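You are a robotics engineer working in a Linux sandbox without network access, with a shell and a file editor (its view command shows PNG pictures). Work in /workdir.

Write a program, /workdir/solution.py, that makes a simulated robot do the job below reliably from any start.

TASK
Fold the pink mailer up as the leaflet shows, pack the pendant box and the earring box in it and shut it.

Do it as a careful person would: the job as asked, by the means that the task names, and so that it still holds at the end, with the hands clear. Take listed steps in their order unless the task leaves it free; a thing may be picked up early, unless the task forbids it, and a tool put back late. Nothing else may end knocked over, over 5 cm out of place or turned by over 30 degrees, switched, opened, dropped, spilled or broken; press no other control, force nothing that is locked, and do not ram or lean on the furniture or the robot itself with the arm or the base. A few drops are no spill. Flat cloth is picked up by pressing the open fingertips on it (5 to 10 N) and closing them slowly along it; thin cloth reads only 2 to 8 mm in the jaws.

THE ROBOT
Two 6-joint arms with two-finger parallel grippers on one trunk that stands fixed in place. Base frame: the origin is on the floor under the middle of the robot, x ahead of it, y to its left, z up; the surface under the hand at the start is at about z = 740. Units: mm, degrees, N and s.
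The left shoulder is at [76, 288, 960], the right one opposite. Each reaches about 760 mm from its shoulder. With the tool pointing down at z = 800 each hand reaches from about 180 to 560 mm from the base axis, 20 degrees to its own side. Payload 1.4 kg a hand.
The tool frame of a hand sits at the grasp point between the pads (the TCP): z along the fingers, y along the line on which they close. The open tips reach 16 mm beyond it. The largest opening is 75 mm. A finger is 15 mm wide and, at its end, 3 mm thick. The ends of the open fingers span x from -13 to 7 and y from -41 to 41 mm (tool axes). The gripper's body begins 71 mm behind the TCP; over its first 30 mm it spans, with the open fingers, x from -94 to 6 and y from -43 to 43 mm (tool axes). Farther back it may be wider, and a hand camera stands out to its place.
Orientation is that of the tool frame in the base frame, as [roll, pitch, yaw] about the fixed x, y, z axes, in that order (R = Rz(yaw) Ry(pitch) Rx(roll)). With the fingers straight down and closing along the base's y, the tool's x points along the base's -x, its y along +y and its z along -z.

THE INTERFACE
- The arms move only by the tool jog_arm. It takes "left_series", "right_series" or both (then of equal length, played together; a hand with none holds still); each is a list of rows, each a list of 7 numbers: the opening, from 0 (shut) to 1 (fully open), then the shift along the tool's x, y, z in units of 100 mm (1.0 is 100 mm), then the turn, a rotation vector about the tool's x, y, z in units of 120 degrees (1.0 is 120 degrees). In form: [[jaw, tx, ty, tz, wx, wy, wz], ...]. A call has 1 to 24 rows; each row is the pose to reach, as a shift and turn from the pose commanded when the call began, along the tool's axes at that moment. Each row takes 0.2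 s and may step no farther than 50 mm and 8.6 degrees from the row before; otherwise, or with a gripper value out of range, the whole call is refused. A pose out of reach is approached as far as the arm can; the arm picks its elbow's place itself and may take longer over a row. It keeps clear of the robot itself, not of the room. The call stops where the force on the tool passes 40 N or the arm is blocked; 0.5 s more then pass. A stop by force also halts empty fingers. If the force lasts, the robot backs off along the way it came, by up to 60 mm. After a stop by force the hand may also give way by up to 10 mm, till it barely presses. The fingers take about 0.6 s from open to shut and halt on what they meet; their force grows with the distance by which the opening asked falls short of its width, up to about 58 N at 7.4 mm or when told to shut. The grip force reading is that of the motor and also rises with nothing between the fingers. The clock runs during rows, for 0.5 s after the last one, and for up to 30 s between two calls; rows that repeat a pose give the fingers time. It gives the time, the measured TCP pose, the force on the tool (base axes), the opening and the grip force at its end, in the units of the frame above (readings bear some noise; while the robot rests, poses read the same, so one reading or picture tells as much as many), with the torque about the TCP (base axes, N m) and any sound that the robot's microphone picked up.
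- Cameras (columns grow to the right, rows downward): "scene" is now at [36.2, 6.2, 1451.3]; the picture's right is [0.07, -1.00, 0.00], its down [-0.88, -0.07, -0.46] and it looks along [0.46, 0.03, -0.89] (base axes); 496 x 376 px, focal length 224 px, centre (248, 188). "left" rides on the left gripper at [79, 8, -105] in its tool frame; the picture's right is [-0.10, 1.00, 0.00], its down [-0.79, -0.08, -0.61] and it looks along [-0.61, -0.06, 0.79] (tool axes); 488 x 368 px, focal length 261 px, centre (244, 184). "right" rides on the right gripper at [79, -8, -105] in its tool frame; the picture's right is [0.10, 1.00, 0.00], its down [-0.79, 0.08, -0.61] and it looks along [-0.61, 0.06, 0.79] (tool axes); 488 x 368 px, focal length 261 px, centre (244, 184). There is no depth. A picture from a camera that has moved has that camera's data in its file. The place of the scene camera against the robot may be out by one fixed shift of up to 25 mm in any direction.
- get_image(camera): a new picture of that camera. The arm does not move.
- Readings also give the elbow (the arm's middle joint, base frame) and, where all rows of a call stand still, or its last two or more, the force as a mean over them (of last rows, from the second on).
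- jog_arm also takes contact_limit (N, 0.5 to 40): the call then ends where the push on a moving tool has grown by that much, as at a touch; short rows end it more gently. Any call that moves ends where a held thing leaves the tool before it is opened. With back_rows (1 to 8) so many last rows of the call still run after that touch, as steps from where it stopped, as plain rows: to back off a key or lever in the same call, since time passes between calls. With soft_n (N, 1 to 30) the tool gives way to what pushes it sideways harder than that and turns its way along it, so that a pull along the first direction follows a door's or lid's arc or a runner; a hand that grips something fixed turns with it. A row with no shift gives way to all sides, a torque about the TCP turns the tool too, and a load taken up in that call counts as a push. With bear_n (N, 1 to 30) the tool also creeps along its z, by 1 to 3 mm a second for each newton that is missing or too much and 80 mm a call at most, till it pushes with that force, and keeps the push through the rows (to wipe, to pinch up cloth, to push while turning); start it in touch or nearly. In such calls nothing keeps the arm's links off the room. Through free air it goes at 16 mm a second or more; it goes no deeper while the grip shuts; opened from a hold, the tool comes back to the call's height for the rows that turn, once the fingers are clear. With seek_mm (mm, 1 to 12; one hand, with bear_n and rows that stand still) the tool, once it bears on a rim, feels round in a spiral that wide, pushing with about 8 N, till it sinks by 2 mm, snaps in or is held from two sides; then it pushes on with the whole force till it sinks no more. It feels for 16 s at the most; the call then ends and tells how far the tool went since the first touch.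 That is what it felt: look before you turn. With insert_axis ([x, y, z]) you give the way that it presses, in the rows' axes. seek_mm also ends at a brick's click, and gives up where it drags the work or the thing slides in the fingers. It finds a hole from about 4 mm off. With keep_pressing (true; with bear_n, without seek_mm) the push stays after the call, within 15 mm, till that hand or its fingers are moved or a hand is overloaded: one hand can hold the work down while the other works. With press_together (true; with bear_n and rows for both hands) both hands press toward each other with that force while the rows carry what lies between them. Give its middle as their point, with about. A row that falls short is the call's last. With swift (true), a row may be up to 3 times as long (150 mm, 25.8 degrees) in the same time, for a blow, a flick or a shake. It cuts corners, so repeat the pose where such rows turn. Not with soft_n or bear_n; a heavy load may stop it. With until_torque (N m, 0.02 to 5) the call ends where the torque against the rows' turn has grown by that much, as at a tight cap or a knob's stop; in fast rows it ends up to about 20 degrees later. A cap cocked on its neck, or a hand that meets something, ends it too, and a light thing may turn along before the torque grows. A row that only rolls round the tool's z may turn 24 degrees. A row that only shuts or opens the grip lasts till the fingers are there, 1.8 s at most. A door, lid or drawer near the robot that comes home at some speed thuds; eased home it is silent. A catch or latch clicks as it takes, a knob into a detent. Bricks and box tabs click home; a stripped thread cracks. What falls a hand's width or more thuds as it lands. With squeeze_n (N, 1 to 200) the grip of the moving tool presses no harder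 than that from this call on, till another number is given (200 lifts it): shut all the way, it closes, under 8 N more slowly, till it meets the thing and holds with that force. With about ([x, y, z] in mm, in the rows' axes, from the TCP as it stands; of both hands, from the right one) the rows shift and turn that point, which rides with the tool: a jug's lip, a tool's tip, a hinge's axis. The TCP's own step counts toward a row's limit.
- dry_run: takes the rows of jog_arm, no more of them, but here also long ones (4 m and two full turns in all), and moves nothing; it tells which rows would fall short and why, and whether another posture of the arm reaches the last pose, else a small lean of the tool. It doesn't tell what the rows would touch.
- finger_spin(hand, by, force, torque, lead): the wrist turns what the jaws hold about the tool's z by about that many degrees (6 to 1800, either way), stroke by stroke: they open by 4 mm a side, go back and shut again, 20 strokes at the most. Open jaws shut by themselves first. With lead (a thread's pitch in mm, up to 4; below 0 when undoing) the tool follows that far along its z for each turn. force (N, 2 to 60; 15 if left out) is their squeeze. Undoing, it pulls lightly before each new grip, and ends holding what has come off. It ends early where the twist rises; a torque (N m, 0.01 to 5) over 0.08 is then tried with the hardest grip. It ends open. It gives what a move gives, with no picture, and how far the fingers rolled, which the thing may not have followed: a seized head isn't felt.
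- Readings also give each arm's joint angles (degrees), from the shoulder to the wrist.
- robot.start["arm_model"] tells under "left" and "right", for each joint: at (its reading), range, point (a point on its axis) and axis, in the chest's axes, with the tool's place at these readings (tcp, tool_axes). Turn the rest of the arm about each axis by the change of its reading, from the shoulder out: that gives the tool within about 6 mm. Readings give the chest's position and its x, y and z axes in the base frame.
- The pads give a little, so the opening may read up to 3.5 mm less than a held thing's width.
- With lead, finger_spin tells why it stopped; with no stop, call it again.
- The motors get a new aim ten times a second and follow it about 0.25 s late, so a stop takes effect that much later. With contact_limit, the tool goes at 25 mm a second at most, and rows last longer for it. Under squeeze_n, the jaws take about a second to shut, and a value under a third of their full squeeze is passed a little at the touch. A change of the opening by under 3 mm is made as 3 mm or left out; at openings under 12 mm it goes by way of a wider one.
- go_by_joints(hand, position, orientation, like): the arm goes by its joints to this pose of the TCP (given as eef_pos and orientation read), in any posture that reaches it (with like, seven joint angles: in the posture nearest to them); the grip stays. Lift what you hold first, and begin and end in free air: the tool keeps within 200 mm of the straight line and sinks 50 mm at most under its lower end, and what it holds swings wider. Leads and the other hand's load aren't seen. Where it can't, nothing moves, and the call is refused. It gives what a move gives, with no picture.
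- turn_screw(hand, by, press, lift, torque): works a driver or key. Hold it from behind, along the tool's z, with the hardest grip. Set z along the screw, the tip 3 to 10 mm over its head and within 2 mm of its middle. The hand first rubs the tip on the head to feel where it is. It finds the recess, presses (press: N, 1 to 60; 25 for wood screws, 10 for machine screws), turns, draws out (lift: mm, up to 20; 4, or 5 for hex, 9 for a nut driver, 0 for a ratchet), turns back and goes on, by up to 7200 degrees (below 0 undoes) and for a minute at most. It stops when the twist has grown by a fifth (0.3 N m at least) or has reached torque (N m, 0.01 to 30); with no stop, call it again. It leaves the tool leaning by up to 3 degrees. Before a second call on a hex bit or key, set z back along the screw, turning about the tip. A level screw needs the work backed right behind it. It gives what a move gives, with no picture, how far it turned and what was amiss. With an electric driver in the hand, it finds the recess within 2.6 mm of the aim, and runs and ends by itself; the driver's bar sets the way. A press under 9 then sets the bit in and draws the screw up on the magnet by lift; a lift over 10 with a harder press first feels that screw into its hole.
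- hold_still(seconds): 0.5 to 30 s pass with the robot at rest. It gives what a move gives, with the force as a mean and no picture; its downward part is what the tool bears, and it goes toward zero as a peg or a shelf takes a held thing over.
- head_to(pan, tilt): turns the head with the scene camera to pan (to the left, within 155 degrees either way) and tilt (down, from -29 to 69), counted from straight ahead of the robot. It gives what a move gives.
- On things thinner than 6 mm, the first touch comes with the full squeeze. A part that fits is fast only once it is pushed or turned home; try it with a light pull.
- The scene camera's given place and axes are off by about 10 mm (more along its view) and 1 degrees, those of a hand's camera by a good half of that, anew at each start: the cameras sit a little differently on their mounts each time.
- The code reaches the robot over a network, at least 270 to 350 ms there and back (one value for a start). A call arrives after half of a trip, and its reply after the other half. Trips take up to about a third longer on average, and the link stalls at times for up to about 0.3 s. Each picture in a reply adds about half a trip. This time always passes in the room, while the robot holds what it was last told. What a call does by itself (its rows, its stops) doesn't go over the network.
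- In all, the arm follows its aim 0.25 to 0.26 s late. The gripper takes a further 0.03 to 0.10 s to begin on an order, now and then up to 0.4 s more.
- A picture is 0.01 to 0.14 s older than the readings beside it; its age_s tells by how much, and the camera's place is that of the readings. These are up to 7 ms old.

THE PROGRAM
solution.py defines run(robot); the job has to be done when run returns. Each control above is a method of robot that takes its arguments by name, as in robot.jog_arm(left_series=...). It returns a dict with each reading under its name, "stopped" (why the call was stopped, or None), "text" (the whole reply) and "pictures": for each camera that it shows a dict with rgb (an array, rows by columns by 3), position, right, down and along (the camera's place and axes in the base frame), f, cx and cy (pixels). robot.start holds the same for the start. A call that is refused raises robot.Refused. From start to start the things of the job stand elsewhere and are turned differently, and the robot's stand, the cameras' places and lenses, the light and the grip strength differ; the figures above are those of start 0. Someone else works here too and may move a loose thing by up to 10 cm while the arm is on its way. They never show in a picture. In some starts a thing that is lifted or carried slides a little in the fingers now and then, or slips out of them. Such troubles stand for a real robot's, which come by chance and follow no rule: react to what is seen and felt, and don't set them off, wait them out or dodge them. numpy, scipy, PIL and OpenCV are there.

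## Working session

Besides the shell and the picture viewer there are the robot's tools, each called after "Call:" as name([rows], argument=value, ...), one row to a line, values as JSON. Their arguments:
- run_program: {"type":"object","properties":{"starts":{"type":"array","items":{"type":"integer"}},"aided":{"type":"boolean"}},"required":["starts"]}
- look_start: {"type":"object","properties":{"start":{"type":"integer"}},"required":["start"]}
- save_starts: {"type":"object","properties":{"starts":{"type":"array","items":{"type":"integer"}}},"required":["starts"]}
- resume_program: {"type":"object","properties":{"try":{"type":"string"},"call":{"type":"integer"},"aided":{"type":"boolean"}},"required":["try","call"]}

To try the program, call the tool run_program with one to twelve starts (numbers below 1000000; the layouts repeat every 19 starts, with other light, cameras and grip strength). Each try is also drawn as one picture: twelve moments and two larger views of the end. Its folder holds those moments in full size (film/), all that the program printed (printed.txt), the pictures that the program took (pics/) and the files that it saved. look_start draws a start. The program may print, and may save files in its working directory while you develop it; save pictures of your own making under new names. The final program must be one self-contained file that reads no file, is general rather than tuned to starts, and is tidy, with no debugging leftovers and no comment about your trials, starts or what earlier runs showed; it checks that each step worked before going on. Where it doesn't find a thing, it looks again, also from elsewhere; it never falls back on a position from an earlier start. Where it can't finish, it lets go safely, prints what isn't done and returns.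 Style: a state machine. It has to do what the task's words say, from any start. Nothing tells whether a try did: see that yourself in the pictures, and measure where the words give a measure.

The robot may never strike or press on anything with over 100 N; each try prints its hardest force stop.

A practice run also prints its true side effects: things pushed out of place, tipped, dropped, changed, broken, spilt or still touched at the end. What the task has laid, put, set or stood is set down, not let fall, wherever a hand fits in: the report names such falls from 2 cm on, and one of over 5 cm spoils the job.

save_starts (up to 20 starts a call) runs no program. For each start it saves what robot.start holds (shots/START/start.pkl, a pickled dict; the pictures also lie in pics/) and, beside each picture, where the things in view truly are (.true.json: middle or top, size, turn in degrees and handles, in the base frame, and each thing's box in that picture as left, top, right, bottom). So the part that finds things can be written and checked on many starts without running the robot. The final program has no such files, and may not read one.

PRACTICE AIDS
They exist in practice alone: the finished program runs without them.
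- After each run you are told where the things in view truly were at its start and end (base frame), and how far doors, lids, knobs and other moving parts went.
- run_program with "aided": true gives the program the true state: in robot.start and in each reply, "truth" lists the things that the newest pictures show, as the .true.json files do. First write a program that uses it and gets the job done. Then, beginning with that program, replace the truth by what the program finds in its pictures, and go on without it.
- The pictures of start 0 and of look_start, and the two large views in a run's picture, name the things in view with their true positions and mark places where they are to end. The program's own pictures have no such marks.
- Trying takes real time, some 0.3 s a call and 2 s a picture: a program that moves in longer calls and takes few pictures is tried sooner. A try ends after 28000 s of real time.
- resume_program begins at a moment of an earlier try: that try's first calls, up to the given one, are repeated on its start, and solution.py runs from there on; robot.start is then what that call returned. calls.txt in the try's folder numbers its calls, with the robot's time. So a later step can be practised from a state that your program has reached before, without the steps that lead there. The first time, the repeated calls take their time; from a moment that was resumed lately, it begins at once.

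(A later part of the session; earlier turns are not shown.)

```bash
cd /workdir && cat src/c_mailer.py src/d_sight.py
```

```text
# ---------------------------------------------------------------- the mailer

CARD = 3.0
HALF_LENGTH, HALF_WIDTH, WALL = 54.0, 88.0, 63.2
EAR_HINGE, WING_HINGE, TOP_HINGE, INNER_HINGE, WALL_END = 84.7, 77.2, 151.0, 158.0, 219.2
LID_HINGE, TUCK_HINGE, TUCK_END = 117.2, 222.3, 281.0


@dataclass
class Panel:
    parent: str          # the panel it hangs on
    hinge: np.ndarray    # a point of its crease on the flat blank
    outward: np.ndarray  # the way it lies from that crease on the flat blank
    outline: np.ndarray  # its corners on the flat blank, anticlockwise

    def __post_init__(self):
        self.hinge, self.outward = vec(*self.hinge, CARD / 2), vec(*self.outward, 0)
        self.axis, outline = np.cross(self.outward, EZ), np.array(self.outline, np.float32)
        self.outline = (outline if cv2.contourArea(outline, True) > 0 else outline[::-1]).astype(float)
        corner, size = outline.min(0), np.ptp(outline, axis=0)
        grid = sheet(vec(*corner, 0), size[0] * EX, size[1] * EY, 14)[:, :2]
        inside = [p for p in grid if cv2.pointPolygonTest(outline, tuple(p), True) > 5]
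        rim = np.concatenate([line(a, b, 8)[1:] for a, b in zip(outline, np.roll(outline, -1, 0))])
        self.rim = vec(*rim.T, CARD / 2)
        self.points = np.r_[self.rim, vec(*np.reshape(inside, (-1, 2)).T, CARD / 2)]


def blank():
    """The panels of the flat mailer; each comes after the one it hangs on."""
    def both_halves(half):
        return half + [(x, -y) for x, y in half[::-1]]

    notch = [(-LID_HINGE + 10.7 * sin(a), 10.7 * cos(a)) for a in (0, 30, 60, 85)]
    rounding = [(259 + 22 * sin(a), 50.8 + 22 * cos(a)) for a in (0, 22.5, 45, 67.5, 90)]
    ear = [(57.4, EAR_HINGE), (115.2, EAR_HINGE), (113.6, 110.3), (99.3, 135), (61, 135), (57.4, 131.3)]
    wing = [(216, WING_HINGE), (197.3, 131.3), (164.3, 131.3), (150, 121.5), (139, 112), (130.5, 102), (125, 93),
            (121.5, 85), (120.3, WING_HINGE)]
    tab = [(48.4, WALL_END), (38, WALL_END), (38, 222), (19, 222), (19, WALL_END)]
    inner = [(51.4, INNER_HINGE)] + tab + [(-x, y) for x, y in tab[::-1]] + [(-51.4, INNER_HINGE)]
    panels = {
        "base": Panel("", (0, 0), (1, 0), both_halves([(-HALF_LENGTH, HALF_WIDTH), (HALF_LENGTH, HALF_WIDTH)])),
        "front wall": Panel("base", (-HALF_LENGTH, 0), (-1, 0),
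                            both_halves([(-HALF_LENGTH, EAR_HINGE), (-LID_HINGE, EAR_HINGE)] + notch)),
        "back wall": Panel("base", (HALF_LENGTH, 0), (1, 0),
                           both_halves([(HALF_LENGTH, EAR_HINGE), (LID_HINGE, EAR_HINGE)])),
        "lid": Panel("back wall", (LID_HINGE, 0), (1, 0),
                     both_halves([(LID_HINGE, WING_HINGE), (TUCK_HINGE, WING_HINGE)])),
        "tuck flap": Panel("lid", (TUCK_HINGE, 0), (1, 0), both_halves([(TUCK_HINGE, 72.8)] + rounding)),
    }
    for side, s in SIDE.items():
        def add(name, parent, hinge, outline):
            panels[f"{side} {name}"] = Panel(parent, (0, s * hinge), (0, s), np.array(outline) * [1, s])

        add("front ear", "front wall", EAR_HINGE, np.array(ear) * [-1, 1])
        add("back ear", "back wall", EAR_HINGE, ear)
        add("lid wing", "lid", WING_HINGE, wing)
        add("outer wall", "base", HALF_WIDTH,
            [(55.6, HALF_WIDTH), (55.6, TOP_HINGE), (-55.6, TOP_HINGE), (-55.6, HALF_WIDTH)])
        add("wall top", f"{side} outer wall", TOP_HINGE,
            [(55.6, TOP_HINGE), (55.6, INNER_HINGE), (-55.6, INNER_HINGE), (-55.6, TOP_HINGE)])
        add("inner wall", f"{side} wall top", INNER_HINGE, inner)
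    return panels


PANELS = blank()
CREASES = [name for name in PANELS if name != "base"]


@dataclass(frozen=True)
class Mailer:
    """Where the mailer stands, and how far each of its creases is folded."""
    x: float
    y: float
    yaw: float
    folds: dict = field(default_factory=lambda: dict.fromkeys(CREASES, 0.0))

    @property
    def origin(self):
        return vec(self.x, self.y, TABLE)

    @cached_property
    def axes(self):
        return turn(self.yaw * EZ)

    def world(self, points):
        return self.origin + np.asarray(points, float) @ self.axes.T

    def local(self, points):
        return (points - self.origin) @ self.axes

    def folded(self, folds):
        return replace(self, folds={**self.folds, **folds})

    @cached_property
    def frames(self):
        """For each panel, the turn and shift that take it from the flat blank to the mailer's frame."""
        frames = {"base": (np.eye(3), np.zeros(3))}
        turns = turn([self.folds[name] * PANELS[name].axis for name in CREASES])
        for name, fold in zip(CREASES, turns):
            panel = PANELS[name]
            axes, shift = frames[panel.parent]
            frames[name] = axes @ fold, shift + axes @ (panel.hinge - fold @ panel.hinge)
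        return frames

    def poses(self):
        """The turns and shifts that take all panels from the flat blank into the world."""
        axes, shifts = zip(*self.frames.values())
        return self.axes @ np.array(axes), self.world(shifts)

    def place(self, name, point):
        """Where a point of the flat blank, riding on that panel, is in the mailer's frame."""
        axes, shift = self.frames[name]
        return shift + np.asarray(point, float) @ axes.T

    def hinge(self, name):
        """A point of a crease and its axis, in the world."""
        return self.world(self.place(name, PANELS[name].hinge)), self.axes @ self.frames[name][0] @ PANELS[name].axis

    def outline(self, names=PANELS):
        return balls(self.world(np.concatenate([self.place(name, PANELS[name].points) for name in names])), CARD / 2)


# ---------------------------------------------------------------- pictures

WOOD = np.array([.19, 0, -.30])    # log of the table's red and blue against its green, in neutral light
NAMES = list(PANELS)
MAP_CORNER = np.array([-120, -225])


def panel_map():
    """A raster of the flat blank, a cell a millimetre, that holds each panel's number."""
    cells = np.full((450, 405), -1, np.int16)
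    for k, panel in enumerate(PANELS.values()):
        cv2.fillPoly(cells, [np.round((panel.outline - MAP_CORNER) * 8).astype(np.int32)], k, shift=3)
    return cells


def rim_samples():
    """Points along every panel's rim: panel number, place, outward normal, and whether the card is cut there."""
    samples = []
    for k, (name, panel) in enumerate(PANELS.items()):
        hinges = [p for n, p in PANELS.items() if p.parent == name or n == name != "base"]
        for a, b in zip(vec(*panel.outline.T, 0), np.roll(vec(*panel.outline.T, 0), -1, 0)):
            ends, normal = line(a, b, 4), np.cross(b - a, EZ) / norm(b - a)
            samples += [(k, p, normal, all(abs((p - h.hinge) @ h.outward) > .1 for h in hinges))
                        for p in (ends[1:] + ends[:-1]) / 2]
    return map(np.array, zip(*samples))


def riders(name):
    """The panels that move when a crease folds."""
    return [name] + [rider for child in PANELS if PANELS[child].parent == name for rider in riders(child)]


PANEL_MAP = panel_map()
RIM_PANEL, RIM_POINT, RIM_NORMAL, RIM_CUT = rim_samples()
RIDES = {name: np.isin(NAMES, riders(name)) for name in PANELS}


def hits(poses, eye, targets):
    """For each panel and target, the share of the way from the eye at which the line of sight meets it (or inf)."""
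    axes, shifts = poses
    start, ways = np.einsum("pi,pij->pj", eye - shifts, axes)[:, None], (targets - eye) @ axes
    share = (CARD / 2 - start[..., 2]) / np.where(ways[..., 2] == 0, 1e-9, ways[..., 2])
    cell = np.clip(start[..., :2] + share[..., None] * ways[..., :2] - MAP_CORNER + .5, 0, [404, 449]).astype(int)
    met = (PANEL_MAP[cell[..., 1], cell[..., 0]] == np.arange(len(axes))[:, None]) & (share > 0)
    return np.where(met, share, np.inf)


def disc(size):
    return cv2.getStructuringElement(cv2.MORPH_ELLIPSE, (size, size))


def colour_cast(picture):
    """A camera's colour cast, from the wood of the table."""
    soft = cv2.GaussianBlur(picture["rgb"].astype(np.float32), (0, 0), 1.5) + 2
    tint, cast = np.log(soft / soft[..., 1:2]) - WOOD, np.zeros(3)
    for within in (.2, .12):
        wood = (np.abs(tint - cast).max(2) < within) & (soft[..., 0] > 70)
        cast = np.median(tint[wood], axis=0) if wood.mean() > .03 else cast
    return cast


class Camera:
    """A pinhole camera, and the parts of the robot that block its sight."""

    def __init__(self, picture, place, axes, blockers=()):
        self.size, self.focal = np.array(picture["rgb"].shape[1::-1]), picture["f"]
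        self.centre = np.array([picture["cx"], picture["cy"]]) - .5
        self.place, self.axes = place, axes
        self.robot = self.blocked = np.zeros(self.size[::-1], np.uint8)
        for part in blockers:
            pixels, depth = self.project(part[:, :3])
            radius = self.focal * part[:, 3] / np.maximum(depth, 1) + 2
            ring = pixels[:, None] + radius[:, None, None] * heading(np.arange(0, 360, 45))[:, :2]
            if (depth > 25).sum() > 1:
                cv2.fillConvexPoly(self.robot, cv2.convexHull(ring[depth > 25].reshape(-1, 2).astype(np.int32)), 1)

    def project(self, points):
        local = (points - self.place) @ self.axes
        return self.centre + self.focal * local[..., :2] / np.maximum(local[..., 2:], 1), local[..., 2]

    def sample(self, image, pixels, outside=0):
        pixels = np.float32(pixels)
        flat = pixels.reshape(-1, 1, 2) if pixels.ndim < 3 else pixels
        if not pixels.size:
            return np.zeros(pixels.shape[:-1])
        return cv2.remap(image, flat, None, cv2.INTER_LINEAR, borderValue=outside).reshape(pixels.shape[:-1])

    def edges(self, mailer, panels=RIDES["base"]):
        """The rim points that the camera should see, on the face of each panel that is turned to it."""
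        poses, chosen = mailer.poses(), np.flatnonzero(panels[RIM_PANEL])
        axes, shifts = (values[RIM_PANEL[chosen]] for values in poses)
        points = shifts + np.einsum("nij,nj->ni", axes, RIM_POINT[chosen])
        facing = dot(self.place - points, axes[..., 2]) > CARD / 2
        points = points + CARD * facing[:, None] * axes[..., 2]
        outward = np.einsum("nij,nj->ni", axes, RIM_NORMAL[chosen])
        pixels, depth = self.project(points)
        along = self.project(points + np.cross(outward, axes[..., 2]))[0] - pixels
        across = along[:, ::-1] * [1, -1] / (norm(along)[:, None] + 1e-9)
        breadth = dot(self.project(points + outward)[0] - pixels, across)
        e = Edges(RIM_PANEL[chosen], RIM_CUT[chosen], points, pixels, across * np.sign(breadth)[:, None],
                  depth / self.focal, 4 * norm(along) * depth / self.focal)
        e = e[(depth > 30) & (self.sample(self.blocked, pixels, 1) == 0) & (e.length > .8)]
        beyond = e.points + (e.normals @ self.axes[:, :2].T) * np.maximum(3.5, 1.5 * e.scale)[:, None]
        own, reach = np.arange(len(NAMES))[:, None] == e.panel, norm(e.points - self.place)
        cover, backing = (reach * (np.where(own, np.inf, hits(poses, self.place, p)).min(0) - 1) for p in (e.points, beyond))
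        e.free = np.isinf(backing)
        return e[(cover > -2.5) & (e.free | e.cut & (backing > 8))]

    def slopes(self, mailer, e):
        """How far (mm) each edge point moves across the picture with the mailer's pose and folds, and with the camera's."""
        points, axes = zip((mailer.origin, EZ), *(mailer.hinge(name) for name in CREASES))
        twists = np.r_[np.eye(6)[:2], np.radians(np.c_[np.cross(points, axes), axes])]
        moved = np.array([RIDES[name] for name in ["base"] * 3 + CREASES]).T[e.panel]
        pull = np.c_[e.normals, -dot(e.normals, e.pixels - self.centre) / self.focal] @ self.axes.T
        return (np.c_[pull, np.cross(e.points, pull)] @ twists.T * moved,
                -np.c_[pull, np.radians(np.cross(e.points - self.place, pull))])


@dataclass
class Edges:
    panel: np.ndarray
    cut: np.ndarray
    points: np.ndarray
    pixels: np.ndarray
    normals: np.ndarray      # in the picture, away from the panel
    scale: np.ndarray        # mm per pixel
    length: np.ndarray       # mm across the line of sight that a point stands for
    free: np.ndarray = None  # no other card lies behind it

    @property
    def noise(self):
        return np.hypot(.5 * self.scale, np.where(self.free, .5, 1.5))

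    def __getitem__(self, chosen):
        return Edges(*(None if values is None else values[chosen] for values in vars(self).values()))


class View(Camera):
    """A picture sorted by colour. `doubt` is how far its camera may be from its place, in mm and degrees."""

    def __init__(self, picture, place, axes, blockers, doubt, cast):
        super().__init__(picture, place, axes, blockers)
        self.given, self.doubt = (place, axes), np.repeat(doubt, 3)
        raw = picture["rgb"].astype(np.float32)
        soft = cv2.GaussianBlur(raw, (0, 0), .9)
        raw, soft = (np.float32(image * np.exp(-cast)) for image in (raw, soft))
        red, _, blue = np.log((soft + 6) / (soft[..., 1:2] + 6)).transpose(2, 0, 1)
        self.bright, self.yellow = soft.max(2), red - blue
        self.purple = (blue > red - .08) & (blue > .28) & (red > .2) & (self.bright > 30)
        self.card = (red + blue > .17) & (red > .17) & (blue > -.22) & ~self.purple & (self.bright > 22)
        self.wood = (self.yellow > .3) & (blue < -.15) & ~self.card & (self.bright > 30)
        self.pale = (self.bright > 65) & ~(self.card | self.wood | self.purple)
        black = cv2.morphologyEx(np.uint8(~(self.card | self.wood | self.pale)), cv2.MORPH_OPEN, disc(7))
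        self.blocked = self.robot | cv2.dilate(black, disc(5))
        self.evidence = np.float32(1.0 * self.card - (self.wood | self.pale)) * (1 - self.blocked)
        self.pink, self.shade = raw @ np.float32([1, -2, 1]), np.log(raw.mean(2) + 15)

    def responses(self, e, offsets):
        """How much the picture looks like the card's edge at these offsets (pixels) across each rim point."""
        strips = e.pixels[:, None] + e.normals[:, None] * offsets[:, None]
        sides = np.roll(e.normals, 1, 1)[:, None] * [1.2, -1.2]
        pink, shade = (sum(self.sample(image, strips + k * sides) for k in (-1, 0, 1)) / 3
                       for image in (self.pink, self.shade))
        fall, step = (-2 * gaussian_filter1d(values, 1.8, axis=1, order=1) for values in (pink, shade))
        inside = self.sample(self.evidence, strips - 2 * e.normals[:, None]) > 0
        outside = self.sample(self.evidence, strips + 2.5 * e.normals[:, None]) < .5
        clear = self.sample(self.blocked, strips + 1.5 * e.normals[:, None], 1) == 0
        fall = fall / (np.maximum(pink.max(1, keepdims=True), 0) + 25)
        return clear * np.where(e.free[:, None], 5 * fall * (inside & outside), np.hypot(4 * fall, 9 * step))

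    def offsets(self, e, reach):
        """For each rim point, how far off (pixels) the picture's edge lies, and whether one lies within `reach` mm."""
        within = np.clip(reach / e.scale, 1.6, 45)[:, None]
        steps = spread(0, np.ceil(within.max(initial=1)) + 2, .5)
        strength = self.responses(e, steps)
        before, peak, after = strength[:, :-2], strength[:, 1:-1], strength[:, 2:]
        merit = np.minimum(peak, .7 + .3 * peak) * (1 - .6 * np.abs(steps[1:-1]) / within)
        merit *= (peak > .35) & (peak >= before) & (peak > after) & (np.abs(steps[1:-1]) <= within)
        best = np.arange(len(merit)), merit.argmax(1)
        bend = np.minimum(before[best] - 2 * peak[best] + after[best], -1e-6)
        return steps[1:-1][best[1]] + .25 * np.clip((before[best] - after[best]) / bend, -1, 1), merit[best] > 0

    def silhouette(self, mailer):
        mask, (axes, shifts) = np.zeros(self.size[::-1], np.uint8), mailer.poses()
        for k, panel in enumerate(PANELS.values()):
            pixels, depth = self.project(shifts[k] + panel.rim @ axes[k].T)
            if (depth > 15).sum() > 2:
                cv2.fillPoly(mask, [np.int32(4 * pixels[depth > 15])], 1, shift=2)
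        return mask

    def scale_at(self, point):
        return norm(point - self.place) / self.focal

    def merit(self, mailer, name):
        """How well the picture bears out this state of a crease, in mm of matching edge."""
        e = self.edges(mailer, RIDES[name])
        found = np.minimum(self.responses(e, np.arange(-4, 4.1, .5))[:, 5:-5].max(1), 1)
        area = cv2.sumElems(self.evidence * self.silhouette(mailer))[0] * self.scale_at(mailer.origin) ** 2
        return np.sum((found - .45) * e.length) + area / 12

    def misfit(self, mailer):
        """The share of the mailer's picture that the model gets wrong, and that picture's area in mm²."""
        mask, scale = self.silhouette(mailer), self.scale_at(mailer.origin)
        rim = disc(int(3 / scale) * 2 + 3)
        wrong = (cv2.erode(mask, rim) > 0) & (self.evidence < 0) & self.wood
        _, blobs = cv2.connectedComponents(np.uint8(self.evidence > 0))
        missed = np.isin(blobs, np.unique(blobs[mask > 0])) & (blobs > 0) & (cv2.dilate(mask, rim) == 0)
        seen = np.sum((mask > 0) & (self.evidence != 0)) + missed.sum()
        return (wrong.sum() + missed.sum()) / (seen + 1), seen * scale ** 2

    def hunt(self, cues, pose, reach, swing, step=9.0):
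        """The best score and pose (x, y, yaw) of a thing, for cues of (points on it, image that scores them)."""
        size, scale = max(norm(points[:, :2]).max() for points, _ in cues), self.scale_at(vec(*pose[:2], TABLE))
        for step in (step, step / 3, step / 9):
            blurred = [(points, cv2.GaussianBlur(image, (0, 0), max(1, max(3, step / 2) / scale))) for points, image in cues]
            places = vec(*np.meshgrid(spread(pose[0], reach, step), spread(pose[1], reach, step)), TABLE).reshape(-1, 1, 3)
            twist, tried = np.degrees(1.5 * step / size), []
            for yaw in spread(pose[2], swing, twist):
                scores = sum(self.sample(image, self.project(places + points @ turn(yaw * EZ).T)[0]).mean(1)
                             for points, image in blurred)
                tried.append((scores.max(), *places[scores.argmax(), 0, :2], yaw))
            (score, *pose), reach, swing = max(tried), 1.3 * step, 1.3 * twist
        return score, *pose


# ---------------------------------------------------------------- fitting the mailer to pictures

def sweep(mailer, views, name, low, high):
    """The mailer with one crease at the angle that the views bear out best. A wall's top rolls with its inner wall."""
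    creases = [name] + [PANELS[name].parent] * name.endswith("inner wall")
    pace = np.clip(170 / norm(mailer.outline(riders(name))[:, :3] - mailer.hinge(name)[0]).max(), 1.5, 3) / len(creases)

    def merit(angle):
        trial = mailer.folded(dict.fromkeys(creases, angle))
        return sum(view.merit(trial, creases[-1]) for view in views) - .15 * abs(angle - mailer.folds[name])

    return mailer.folded(dict.fromkeys(creases, max(np.arange(low, high + pace, pace), key=merit)))


def doubts(doubt):
    return np.array([doubt.get(key, 1e-3) for key in ("place", "place", "yaw", *CREASES)])


def refine(mailer, views, doubt, reaches=(6, 4, 2.5, 2)):
    """Fits the mailer's pose, its folds and the cameras' poses to the edges in the views.

    `doubt` tells how far "place", "yaw" and each crease may be off. Gives the mailer and the covariance of the fit.
    """
    sigma, count = np.concatenate([doubts(doubt)] + [view.doubt for view in views]), 3 + len(CREASES)
    change = np.zeros(len(sigma))
    for view in views:
        view.place, view.axes = view.given
    for reach in reaches:
        rows, misses, noise = [], [], []
        for k, view in enumerate(views):
            e = view.edges(mailer)
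            offsets, found = view.offsets(e, reach)
            e = e[found]
            by_mailer, by_camera = view.slopes(mailer, e)
            rows.append(np.c_[by_mailer, np.kron(np.eye(len(views))[k], by_camera)])
            misses.append(offsets[found] * e.scale)
            noise.append(e.noise)
        rows, misses, noise = map(np.concatenate, (rows, misses, noise))
        step, slack = np.zeros(len(sigma)), np.hypot(noise, reach / 5)
        for loose in (4, 2, 1, 1, 1):
            weights = 1 / (1 + ((misses - rows @ step) / (loose * slack)) ** 2) / (2.5 * slack) ** 2
            covariance = np.linalg.inv(rows.T * weights @ rows + np.diag(sigma ** -2.0))
            step = covariance @ (rows.T * weights @ misses - change / sigma ** 2)
        change += step
        mailer = Mailer(*(step[:3] + [mailer.x, mailer.y, mailer.yaw]),
                        {name: mailer.folds[name] + fold for name, fold in zip(CREASES, step[3:])})
        for view, twist in zip(views, step[count:].reshape(-1, 6)):
            view.place, view.axes = view.place + twist[:3], turn(twist[3:]) @ view.axes
    return mailer, covariance


def find_mailer(view, mailer, reach, swing):
    """The pose within `reach` mm and `swing` degrees in which the mailer covers the most pink, and that share."""
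    points = mailer.local(mailer.outline()[:, :3])
    score, *pose = view.hunt([(points[::len(points) // 300], view.evidence)], (mailer.x, mailer.y, mailer.yaw), reach, swing)
    return Mailer(*pose, mailer.folds), score


# ---------------------------------------------------------------- the other things on the table

LEAFLET_WIDTH, LEAFLET_HEIGHT, LEAFLET_LEAN = 425.0, 303.0, 30.0
SIZES = {"board": (110, 210, 8), "pendant box": (52, 76, 18), "earring box": (48, 48, 18)}


@dataclass
class Block:
    """The board or a box, lying `floor` mm above the table."""
    name: str
    x: float
    y: float
    yaw: float
    floor: float

    @property
    def centre(self):
        return vec(self.x, self.y, TABLE + self.floor + SIZES[self.name][2] / 2)

    def face(self, margin, step):
        """Points on its top, in its own frame, out to `margin` beyond its sides."""
        width, length, height = np.add(SIZES[self.name], (2 * margin, 2 * margin, 0))
        return sheet(vec(-width / 2, -length / 2, self.floor + height), width * EX, length * EY, step)

    def rim(self, margin):
        points = self.face(margin, SIZES[self.name][0] / 7)
        return points[(np.abs(points[:, :2]) > points[:, :2].max(0) - 1).any(1)]

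    def outline(self):
        radius = SIZES[self.name][2] / 2
        return balls(Mailer(self.x, self.y, self.yaw).world(self.face(-.7 * radius, 12)) - radius * EZ, radius)

    def bears(self, point, margin=0):
        return (np.abs(Mailer(self.x, self.y, self.yaw).local(point)[:2]) < np.divide(SIZES[self.name][:2], 2) + margin).all()


def find_block(view, block, reach):
    """The block within `reach` mm of where it is thought to be, and how well it stands out (up to 2)."""
    brown = np.clip((view.yellow - .68) / .12, -1, 1) * view.wood + view.purple + .5 * view.pale - view.card
    colour = {"board": brown, "pendant box": 2 * view.purple - 1, "earring box": 2 * view.pale - 1}[block.name]
    colour, (width, _, height) = np.float32(colour * (view.robot == 0)), SIZES[block.name]
    cues = [(block.face(-4, width / 6), colour), (block.rim(8), -colour)]
    score, *pose = view.hunt(cues, (block.x, block.y, block.yaw), reach, 90)
    around, eye = block.rim(3), Mailer(*pose).local(view.place)
    facing = ((np.abs(around[:, :2]) > np.divide(SIZES[block.name][:2], 2)) & ((eye - around)[:, :2] * around[:, :2] > 0)).any(1)
    around[facing, 2] -= height
    _, x, y, yaw = view.hunt([(block.rim(-3), colour), (around, -colour)], pose, 12, 8, 6)
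    return replace(block, x=x, y=y, yaw=wrap(yaw)), score


def find_leaflet(view, mailer):
    """Balls that outline the leaning leaflet, and how well it stands out (up to about 2)."""
    blank = cv2.dilate(view.silhouette(mailer), disc(7)) > 0
    paper = np.float32(np.where(blank, -1, 1.0 * view.pale + 2.0 * view.card - view.wood) * (view.robot == 0))
    table = np.float32(np.where(blank, 1, 1.0 * view.wood - view.pale) * (view.robot == 0))
    half, up = LEAFLET_WIDTH / 2, LEAFLET_HEIGHT * vec(sin(LEAFLET_LEAN), 0, cos(LEAFLET_LEAN))
    face = sheet(vec(0, 10 - half, 0) + .03 * up, (2 * half - 20) * EY, .6 * up, 30)
    around = np.concatenate([line((-12, -half, 0), (-12, half, 0), 20)]
                            + [line((-12, s * (half + 15), 0), (50, s * (half + 30), 0), 8) for s in (1, -1)])
    score, *pose = view.hunt([(face, paper), (around, table)], (720, 150, 0), 400, 45, 16)
    return balls(Mailer(*pose).world(sheet(vec(10, -half, 0), 2 * half * EY, up, 25)), 12), score


def find_front_edge(view):
    """How far ahead of the robot the table begins."""
    ahead, across = np.arange(120.0, 460, 2), np.arange(-100.0, 400, 10)
    top = view.sample(np.float32(view.wood | view.card), view.project(vec(*np.meshgrid(ahead, across), TABLE))[0])
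    return ahead[np.cumsum(top.mean(0) - .5).argmin()] + 6
```

```bash
cd /workdir && cat src/e_motion.py src/f_watch.py
```

```text
# ---------------------------------------------------------------- moving the arms

ROBOT_BODY = np.r_[balls(sheet(vec(100, -430, 880), 62 * EX, 860 * EY, 25), 14),
                   balls(sheet(vec(150, -430, 780), 70 * EZ, 860 * EY, 25), 23)]
MOST_ROWS = 24
FULL_SQUEEZE = 200
MOST_LEAD = 100.0    # a command farther ahead of the hand counts as blocked
PARK = {hand: (vec(300, 400 * s, 960), tool(180 + 15 * s)) for hand, s in SIDE.items()}


@dataclass
class Aim:
    """A pose for a hand, in the mailer's frame."""
    place: np.ndarray          # where the working point is to be
    axes: np.ndarray
    jaw: float = 0.0           # opening in mm
    force: tuple = (0, 0, 0)   # what the working point is to push with
    point: tuple = (0, 0, 0)   # the working point, from midway between the tips, in the tool's axes
    folds: dict = field(default_factory=dict)  # the creases that stand otherwise by then

    def moved(self, shift, **changes):
        return replace(self, place=np.add(self.place, shift), **changes)

    def pushing(self, force):
        return replace(self, force=force)

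    def slack(self):
        return replace(self, force=(0, 0, 0))

    def drawn_back(self, distance, **changes):
        return self.moved(-distance * self.axes[:, 2], **changes)

    def tip(self, mailer):
        return mailer.world(self.place - self.axes @ self.point), mailer.axes @ self.axes


class Motion:
    """Moves the soft arms: each command leads its target by the friction and the load to be expected."""

    def __init__(self, robot):
        self.robot = robot
        self.arms = {hand: Arm(hand, robot.start) for hand in SIDE}
        self.mailer = None
        self.things = {}  # balls that outline the other things on the table

    # -- commands

    def jog(self, series, **options):
        """Plays (joint command, opening) rows of equal number for one hand or both."""
        rows, last = {hand: [] for hand in series}, {hand: self.arms[hand].command for hand in series}
        for step in zip(*series.values()):
            ends = [Chain(hand, [last[hand], q]) for hand, (q, _) in zip(series, step)]
            parts = 1 + int(max(max(norm(c.tcp[1] - c.tcp[0]) / 45, norm(rotvec(c.axes[0].T @ c.axes[1])) / 8)
                                for c in ends))
            for hand, (q, jaw) in zip(series, step):
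                rows[hand] += [(between, jaw) for between in np.linspace(last[hand], q, parts + 1)[1:]]
                last[hand] = q
        arguments = {}
        for hand in rows:
            arm, (commands, jaws) = self.arms[hand], zip(*rows[hand][:MOST_ROWS])
            start, chain = Chain(hand, arm.command), Chain(hand, commands)
            arguments[hand + "_series"] = np.c_[np.clip(np.array(jaws) / OPEN, 0, 1), (chain.tcp - start.tcp) @ start.axes / 100,
                                                rotvec(start.axes.T @ chain.axes) / 120].tolist()
            arm.command, arm.jaw = commands[-1], jaws[-1]
        reply, done = self.robot.jog_arm(**arguments, **options), MOST_ROWS
        for arm in self.arms.values():
            arm.read(reply)
        slip = re.search(r"row (\d+).*left the tool", reply["stopped"] or "")
        if slip:
            done = int(slip[1])
            for hand in rows:
                self.arms[hand].command = self.arms[hand].q
                rows[hand] += rows[hand][-1:]
        elif reply["stopped"] or "short" in reply["text"]:
            for hand in rows:
                self.arms[hand].halt()
            raise Trouble(f"an arm stopped: {reply['stopped'] or 'it fell short of its aim'}")
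        if len(rows[hand]) > done:
            self.jog({hand: rest[done:] for hand, rest in rows.items()}, **options)

    def lead(self, hand, targets, jaws, pushes):
        arm, rows = self.arms[hand], []
        if (joint_margin(np.array(targets)) < np.minimum(1, joint_margin(arm.target) - .5)).any():
            raise Trouble(f"the {hand} hand cannot reach its aim")
        for q, jaw, push in zip(targets, jaws, pushes):
            arm.drift = np.clip(arm.drift + (q - arm.target) / .1, -1, 1)
            arm.target, arm.push = q, push
            rows.append((q + PLAY * arm.drift + arm.trim + push * (1 / STIFFNESS + FLEX), jaw))
        return rows

    def move(self, step=12, least=1, **aims):
        """Takes one hand or both through their aims in straight lines, `step` mm a row."""
        series = {hand: [] for hand in aims}
        for ends in zip(*aims.values()):
            legs = [(self.arms[hand].tip(self.arms[hand].target), aim.tip(self.mailer))
                    for hand, aim in zip(aims, ends)]
            count = max(least, *(int(max(norm(b[0] - a[0]), 3 * norm(rotvec(a[1].T @ b[1]))) / step) + 1
                                 for a, b in legs))
            share = np.linspace(0, 1, count + 1)[1:, None]
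            for hand, aim, (a, b) in zip(aims, ends, legs):
                arm = self.arms[hand]
                targets = arm.posture(a[0] + share * (b[0] - a[0]), a[1] @ turn(share * rotvec(a[1].T @ b[1])))
                chain = Chain(hand, targets[-1])
                push = chain.torques(chain.tcp + chain.axes @ (TIP + aim.point), self.mailer.axes @ aim.force)
                push /= max(1, norm(Chain(hand, targets[-1] + push * (1 / STIFFNESS + FLEX)).tcp - chain.tcp) / MOST_LEAD)
                series[hand] += self.lead(hand, targets, arm.jaw + share[:, 0] * (aim.jaw - arm.jaw),
                                          arm.push + share * (push - arm.push))
                arm.jaw = aim.jaw
        self.jog(series)

    def grip(self, hand, jaw, squeeze=FULL_SQUEEZE):
        self.arms[hand].squeeze = squeeze
        self.jog({hand: [(self.arms[hand].command, jaw)]}, squeeze_n=squeeze)
        return self.arms[hand].opening

    def settle(self, hand, within=1.2):
        """In free air, trims away what friction has left between the target and the readings."""
        arm = self.arms[hand]
        for _ in range(4):
            if norm(arm.tip()[0] - arm.tip(arm.target)[0]) < within:
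                return
            miss = arm.target - arm.q
            off = np.abs(miss) > .08
            arm.drift = np.where(off, np.clip(arm.drift + 1.2 * np.sign(miss), -1, 1), arm.drift)
            arm.trim = np.clip(arm.trim + .7 * miss * off, -1.2, 1.2)
            self.jog({hand: self.lead(hand, [arm.target], [arm.jaw], [arm.push])})

    def where(self, hand, point=(0, 0, 0)):
        """Where a working point of the hand has got to, in the mailer's frame."""
        tip, axes = self.arms[hand].tip(self.arms[hand].strained())
        return self.mailer.local(tip + axes @ point)

    def now(self, hand):
        """The aim at which the hand stays as it is, without pushing."""
        tip, axes = self.arms[hand].tip(self.arms[hand].target)
        return Aim(self.mailer.local(tip), self.mailer.axes.T @ axes, self.arms[hand].jaw)

    def drive(self, hand, aims, most=4.0, within=3.0):
        """Goes through aims against a load, pushing up to `most` N harder wherever the hand lags. Gives the last lag."""
        arm, extra, lag = self.arms[hand], 0.0, 0.0
        for aim in aims:
            way = np.array(aim.force) / max(norm(aim.force), 1e-6)
            for _ in range(3):
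                self.move(step=7, least=2, **{hand: [replace(aim, force=aim.force + extra * way)]})
                lag, spent = (aim.place - self.where(hand, aim.point)) @ way, extra >= most
                chain = Chain(hand, arm.q)
                levers = chain.torques(chain.tcp + chain.axes @ TIP, self.mailer.axes @ way)
                give = levers ** 2 @ np.radians(1000 / STIFFNESS + 1000 * FLEX)
                extra = np.clip(extra + .8 * lag / (give + .5), -norm(aim.force) / 2, most)
                if lag < within or spent:
                    break
        return lag

    # -- free moves

    def posture(self, hand, aim):
        return self.arms[hand].posture(*aim.tip(self.mailer))

    def obstacles(self, hand):
        other = self.arms[OTHER[hand]]
        around = [ROBOT_BODY, other.outline(other.q, other.jaw) + [0, 0, 0, 15], *self.things.values()]
        return np.concatenate(around + ([self.mailer.outline()] if self.mailer else []))

    def room(self, hand, postures, jaw, obstacles):
        arm = self.arms[hand]
        room = [*arm.clearance(postures, jaw, obstacles), *arm.headroom(postures, jaw)]
        if arm.load:
            room.append((norm(obstacles[:, :3] - arm.tip(postures)[0][:, None]) - obstacles[:, 3]).min(1) - arm.load)
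        return np.min(room, axis=0)

    def route(self, hand, goal, jaw):
        """Postures between which the arm can go straight by its joints without touching anything."""
        arm, obstacles = self.arms[hand], self.obstacles(hand)
        ends = np.array([arm.target, goal])
        at_ends, tips = self.room(hand, ends, jaw, obstacles), arm.tip(ends)[0]
        chance, margin = np.random.default_rng(0), min(14, joint_margin(ends).min() - .1)

        def spare(postures):
            needed = np.minimum(18, (at_ends[:, None] - 2 + .15 * norm(arm.tip(postures)[0] - tips[:, None])).min(0))
            return np.minimum(self.room(hand, postures, jaw, obstacles) - needed, joint_margin(postures) - margin)

        def free(a, b):
            postures = np.linspace(a, b, int(np.abs(b - a).max() / 2) + 4)
            return all((spare(postures[k::4]) >= 0).all() for k in (2, 0, 1, 3))

        def ways_out(q):
            tip, axes = arm.tip(q)
            shifts = [-b * axes[:, 2] + u * EZ for b, u in ((70, 0), (0, 60), (50, 70), (0, 140), (130, 40))]
            return [[q]] + [[q, p] for p in arm.posture(tip + np.array(shifts), axes) if free(q, p)]

        def grown(tree):
            way = tree[chance.integers(len(tree))]
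            tip, axes = arm.tip(way[-1])
            postures = arm.posture(tip + chance.normal(size=(12, 3)) * 45 + 20 * EZ,
                                   turn(chance.normal(size=(12, 3)) * 10) @ axes)
            best = postures[spare(postures).argmax()]
            return [way + [best]] if free(way[-1], best) else []

        outs, ins, park = ways_out(ends[0]), ways_out(goal), arm.posture(*PARK[hand])
        tried = set()
        for _ in range(250):
            for (i, out), (k, into) in itertools.product(enumerate(outs), enumerate(ins)):
                if (i, k) not in tried and (max(i, k) < 6 or i == len(outs) - 1 and k < 4 or k == len(ins) - 1 and i < 4):
                    tried.add((i, k))
                    if free(out[-1], into[-1]):
                        return out[1:] + into[::-1]
            homeward = [next((way for way in tree[:-4:-1] + tree[:6] if free(way[-1], park)), None) for tree in (outs, ins)]
            if all(homeward):
                return homeward[0][1:] + [park] + homeward[1][::-1]
            outs, ins = (tree + ([] if way else grown(tree)) for tree, way in zip((outs, ins), homeward))
        raise Trouble(f"the {hand} hand finds no free way")

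    def swing(self, hand, goal, jaw):
        """Takes an arm through free air to a posture."""
        arm = self.arms[hand]
        if joint_margin(goal) < 1:
            raise Trouble(f"the {hand} hand cannot reach its aim")
        targets, last = [], arm.target
        for q in self.route(hand, goal, max(jaw, arm.jaw)):
            share = np.linspace(0, 1, int(np.abs(q - last).max() / 5) + 3)[1:, None]
            targets += list(last + (q - last) * (share + share ** 2 * (3 - 2 * share)) / 2)
            last = q
        arm.trim = np.zeros(6)
        rows = self.lead(hand, targets, np.linspace(arm.jaw, jaw, len(targets)), np.zeros((len(targets), 6)))
        self.jog({hand: rows}, squeeze_n=arm.squeeze if arm.load else FULL_SQUEEZE)

    def travel(self, hand, aim):
        self.swing(hand, self.posture(hand, aim), aim.jaw)

    def park(self, hand):
        arm = self.arms[hand]
        if norm(arm.posture(*PARK[hand]) - arm.target) > 8:
            self.swing(hand, arm.posture(*PARK[hand]), arm.jaw)


# ---------------------------------------------------------------- looking

LEANS = [(0, 0)] + list(itertools.product((12, 24, 36, 46, 55, 64), range(0, 360, 20)))
POSES = np.array([tool(camera, *lean) for camera in range(0, 360, 15) for lean in LEANS])
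GAZE = vec(-sin(20), 0, cos(20))            # a hand's camera sees best along this way, past the fingertips
EFFORT = np.array([2, 1.5, 1.5, 1, 1, .6])  # how much a degree of each joint counts
HEAD_POSES = [(10, 62), (-25, 58), (40, 58), (10, 45)]
HAND_DOUBT, SCENE_DOUBT = (1, .25), (3, .2)  # of a calibrated camera's place, in mm and degrees
CALIBRATION_VIEWS = 11


def corner(axes, way):
    """The point of the shut fingertips that leads when they move that way."""
    lead = np.clip(np.einsum("...i,...ij->...j", way, axes) / .15, -1, 1)
    return vec(1.75 + 6.25 * lead[..., 0], 2 * lead[..., 1], 0)


class Watch(Motion):
    """Keeps the models of the cameras, the mailer and the other things true to the pictures."""

    def __init__(self, robot):
        super().__init__(robot)
        self.casts, self.blocks, self.front_edge = {}, {}, None
        self.scene_error = np.zeros(3), np.eye(3)
        self.fixed = set()  # creases that are locked at a right angle

    def blockers(self, camera, q=None):
        """The parts of the robot that may block a camera's sight; of its own arm, the hand at the readings q."""
        parts = [part for arm in self.arms.values() if arm.hand != camera for part in arm.blockers(arm.q, arm.opening)]
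        return parts + (self.arms[camera].blockers(q, self.arms[camera].opening)[:3] if camera in SIDE else [])

    def view(self, camera, doubt=None):
        picture = self.robot.get_image(camera=camera)["pictures"][camera]
        if camera not in self.casts:
            self.casts[camera] = colour_cast(picture)
        if camera in SIDE:
            arm = self.arms[camera]
            return View(picture, *arm.camera(arm.q), self.blockers(camera, arm.q), doubt or HAND_DOUBT, self.casts[camera])
        (place, axes), (shift, twist) = given_pose(picture), self.scene_error
        return View(picture, place + shift, axes @ twist, self.blockers(camera), doubt or SCENE_DOUBT, self.casts[camera])

    def viewpoints(self, hand, target, distances, poses):
        """Postures in free air in which the hand's camera faces a point from one of these distances."""
        arm = self.arms[hand]
        postures = np.concatenate([arm.posture(target - poses @ (arm.mount[0] + distance * GAZE - TIP), poses)
                                   for distance in distances])
        postures = postures[joint_margin(postures) > 10]
        if len(postures):
            postures = postures[self.room(hand, postures, arm.jaw, self.obstacles(hand)[::2]) > 45]
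        if not len(postures):
            raise Trouble(f"the {hand} hand finds no place to look from")
        return postures

    def camera_at(self, hand, q):
        return Camera(self.robot.start["pictures"][hand], *self.arms[hand].camera(q), self.blockers(hand, q))

    # -- the table

    def survey(self):
        """Finds the flat blank, the leaflet, the board, the boxes and the table's edge with the scene camera."""
        self.mailer = None
        for hand in SIDE:
            self.park(hand)
        for pan, tilt in HEAD_POSES:
            self.robot.head_to(pan=pan, tilt=tilt)
            view = self.view("scene", (.01, .01))
            mailer, score = find_mailer(view, Mailer(400, 100, 0), 280, 180)
            if score > .6:
                self.mailer, _ = refine(mailer, [view], {"place": 10, "yaw": 3}, (15, 8))
                return self.note_things(view)
        raise Trouble("the mailer is nowhere in sight")

    def note_things(self, view):
        self.front_edge = find_front_edge(view)
        leaflet, score = find_leaflet(view, self.mailer)
        if score > 1:
            self.things["leaflet"] = leaflet
        for name in SIZES:
            block, score = find_block(view, Block(name, 400, -150, 0, 0 if name == "board" else SIZES["board"][2]), 330)
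            if score > .7:
                self.note(block)

    def note(self, block):
        self.blocks[block.name], self.things[block.name] = block, block.outline()
        if block.floor == CARD:
            del self.things[block.name]

    # -- the cameras' and arms' errors

    def calibrate(self):
        """Looks at the flat blank from many sides and touches it with either hand, and fits the arms' errors."""
        sightings, touches = ({hand: [] for hand in SIDE} for _ in range(2))
        before = self.view("scene")
        for hand, arm in self.arms.items():
            self.grip(hand, 0)
            postures = self.viewpoints(hand, self.mailer.world((50, 0, 0)), (210, 300), POSES[::5])
            apart = 1e4 - 1e3 * arm.frame(postures)[1][:, 2, 2] - norm(postures - arm.q)
            while len(sightings[hand]) < CALIBRATION_VIEWS and apart.max() > 0:
                q = postures[apart.argmax()]
                if self.camera_at(hand, q).edges(self.mailer).length.sum() < 750:
                    apart[apart.argmax()] = 0
                    continue
                apart = np.minimum(apart, norm((postures - q) * EFFORT))
                self.swing(hand, q, 0)
                sightings[hand] += self.sight(hand)
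                self.fit_errors(sightings, touches)
            if len(sightings[hand]) < CALIBRATION_VIEWS:
                raise Trouble(f"the {hand} hand has too few views of the blank")
            touches[hand] = [self.touch(hand, lean) for lean in (10, 45)]
            self.park(hand)
        view = self.view("scene", (20, 1))
        if self.fit_errors(sightings, touches) > 6 or np.mean(view.evidence * before.evidence < 0) > .01:
            raise Trouble("the views of the blank do not agree")
        refine(self.mailer, [view], {}, (45, 30, 20, 12, 8, 5, 4, 4))
        (shift, twist), (place, axes) = self.scene_error, view.given
        self.scene_error = shift + view.place - place, twist @ axes.T @ view.axes
        self.note_things(view)

    def sight(self, hand):
        """The readings, the camera's pose against the blank and that pose's weights, if the blank fits the picture."""
        view = self.view(hand, (15, 3))
        _, covariance = refine(self.mailer, [view], {}, (45, 30, 20, 12, 8, 5, 3, 2, 2))
        whiten = np.linalg.inv(np.linalg.cholesky(covariance[-6:, -6:] + np.diag(np.repeat([.5, .12], 3) ** 2)))
        sighting = (self.arms[hand].q, self.mailer.local(view.place), self.mailer.axes.T @ view.axes,
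                    whiten @ np.kron(np.eye(2), self.mailer.axes))
        return [sighting] if view.misfit(self.mailer)[0] < .01 else []

    def touch(self, hand, lean):
        """Touches the blank lightly. Gives the readings there, and the point of the tool that touched."""
        leans, places = (10, 25, 35, 45, 55), list(itertools.product((-40, 0, 40), range(-180, 181, 60)))
        aims = [Aim(vec(*place, CARD), axes, point=corner(axes, -EZ)) for place in places
                for axes in (self.mailer.axes.T @ tool(180, angle, 125 * SIDE[hand]) for angle in leans)]
        postures = np.array([self.posture(hand, aim) for aim in aims])
        room = np.minimum(3 * joint_margin(postures), self.arms[hand].clearance(postures, 0, ROBOT_BODY)[1])
        aim = aims[np.argmax(np.minimum(room, 50) - np.tile(np.abs(np.subtract(leans, lean)), len(places)) / 2)]
        self.travel(hand, aim.moved(30 * EZ))
        self.move(step=5, least=3, **{hand: [aim.moved(3 * EZ), aim.moved(-3 * EZ, force=-2.5 * EZ)]})
        touched = self.arms[hand].strained(), TIP + aim.point
        self.move(**{hand: [aim.moved(35 * EZ)]})
        return touched

    def fit_errors(self, sightings, touches):
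        """Fits both arms' errors and the blank's pose to the sightings and touches. Gives the worst miss, in sigmas."""
        pose = np.array([self.mailer.x, self.mailer.y, self.mailer.yaw])

        def misses(x):
            mailer, found = Mailer(*x[:3]), [(x[:3] - pose) / [40, 40, 4], x[3:] / np.tile(ERROR_SIZES, 2)]
            for arm, errors in zip(self.arms.values(), x[3:].reshape(2, -1)):
                if sightings[arm.hand]:
                    q, places, axes, whiten = map(np.array, zip(*sightings[arm.hand]))
                    place, turns = arm.camera(q, errors)
                    off = np.c_[places - mailer.local(place), rotvec(axes @ turns.transpose(0, 2, 1) @ mailer.axes)]
                    found.append(np.einsum("nij,nj->ni", whiten, off).ravel())
                if touches[arm.hand]:
                    q, points = map(np.array, zip(*touches[arm.hand]))
                    tcp, axes = arm.frame(q, errors)
                    found.append((tcp[:, 2] + dot(axes[:, 2], points) - TABLE - CARD) / .4)
            return np.concatenate(found)

        fit = least_squares(misses, np.r_[pose, *(arm.errors for arm in self.arms.values())], loss="soft_l1", f_scale=2)
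        self.mailer = Mailer(*fit.x[:3])
        for arm, errors in zip(self.arms.values(), fit.x[3:].reshape(2, -1)):
            arm.errors = errors
        return np.abs(fit.fun).max()

    # -- the mailer, as it is folded

    def relocate(self):
        """Looks for the mailer anew with the scene camera, if it is not where it is thought to be."""
        view = self.view("scene")
        share, _ = view.misfit(self.mailer)
        if share > .02:
            mailer, _ = refine(find_mailer(view, self.mailer, 140, 45)[0], [view], {"place": 10, "yaw": 3}, (12, 8, 5))
            if view.misfit(mailer)[0] < min(.7 * share, .04):
                self.mailer = mailer

    def glance(self, hand):
        """Just before a touch, trims the mailer's pose to what the hand's camera sees."""
        view = self.view(hand)
        mailer, _ = refine(self.mailer, [view], {"place": 2.5, "yaw": .8})
        share, area = view.misfit(mailer)
        if share > .015:
            moved, _ = refine(self.mailer, [view], {"place": 7, "yaw": 2.5}, (16, 10, 6, 4, 2.5, 2))
            if view.misfit(moved)[0] < share / 2:
                mailer, (share, area) = moved, view.misfit(moved)
        if share * area > 800 and share > .05 or norm(mailer.origin - self.mailer.origin) > 14:
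            raise Trouble("the mailer is not where it was")
        self.mailer = mailer

    def viewpoint(self, hand, creases, known, views):
        """A new posture, near if possible, in which the hand's camera adds most to what is known of the pose and creases."""
        arm, count = self.arms[hand], 3 + len(CREASES)
        panels = [name for crease in creases for name in riders(crease)[:3]] or PANELS
        postures = self.viewpoints(hand, self.mailer.outline(panels)[:, :3].mean(0), (180, 280), POSES[::4])
        efforts = norm((postures - arm.q) * EFFORT)
        for view in views:
            efforts += 500 * (norm(arm.camera(postures)[0] - view.place) < 90)
        order = efforts.argsort()

        def cost(k):
            camera = self.camera_at(hand, postures[k])
            e = camera.edges(self.mailer)
            rows = np.c_[camera.slopes(self.mailer, e)] / (2.5 * e.noise[:, None])
            weights = rows.T @ rows + block_diag(np.linalg.inv(known), np.diag(np.repeat(HAND_DOUBT, 3) ** -2.0))
            return norm(vagueness(np.linalg.inv(weights)[:count, :count], creases)) + efforts[k] / 250

        return postures[min(order[np.unique(np.int32(np.linspace(0, 1, 70) ** 2 * (len(order) - 1)))], key=cost)]

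    def look(self, hand, unsure):
        """Finds the mailer's pose, and each unsure crease's angle within its range, from up to three viewpoints."""
        count, views = 3 + len(CREASES), []
        unsure = {name: unsure[name] for name in CREASES if name in unsure and not name.endswith("top")}
        doubt = {name: 2.5 for name, fold in self.mailer.folds.items()
                 if abs(fold) > 3 and name not in self.fixed and not name.endswith("top")}
        doubt.update(dict.fromkeys(unsure, 8), place=8, yaw=2.5)
        known = np.diag(doubts(doubt) ** 2)

        def fit(*reaches):
            mailer, covariance = refine(self.mailer, views, doubt, reaches)
            vague = [name for name, sigma in zip(CREASES, np.diag(covariance)[3:] ** .5) if sigma > 1.5 and name not in unsure]
            self.mailer = mailer.folded({name: self.mailer.folds[name] for name in vague})
            return covariance[:count, :count]

        while len(views) < 3 and vagueness(known, unsure).max() > 1:
            self.swing(hand, self.viewpoint(hand, unsure, known, views), self.arms[hand].jaw)
            views.append(self.view(hand))
            fit(16, 10, 6, 4)
            for name, limits in unsure.items():
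                self.mailer = sweep(self.mailer, views, name, *limits)
            known = fit(6, 4, 2.5, 2)
        if any(share > .04 and share * area > 500 for share, area in (view.misfit(self.mailer) for view in views)):
            raise Trouble("the mailer does not look as expected")


def vagueness(covariance, creases):
    """How unsure the mailer's pose and these creases are, against what will do."""
    sigma = np.diag(covariance) ** .5
    return np.r_[sigma[:3] / [1.6, 1.6, .7], [sigma[3 + CREASES.index(name)] / 1.8 for name in creases]]
```

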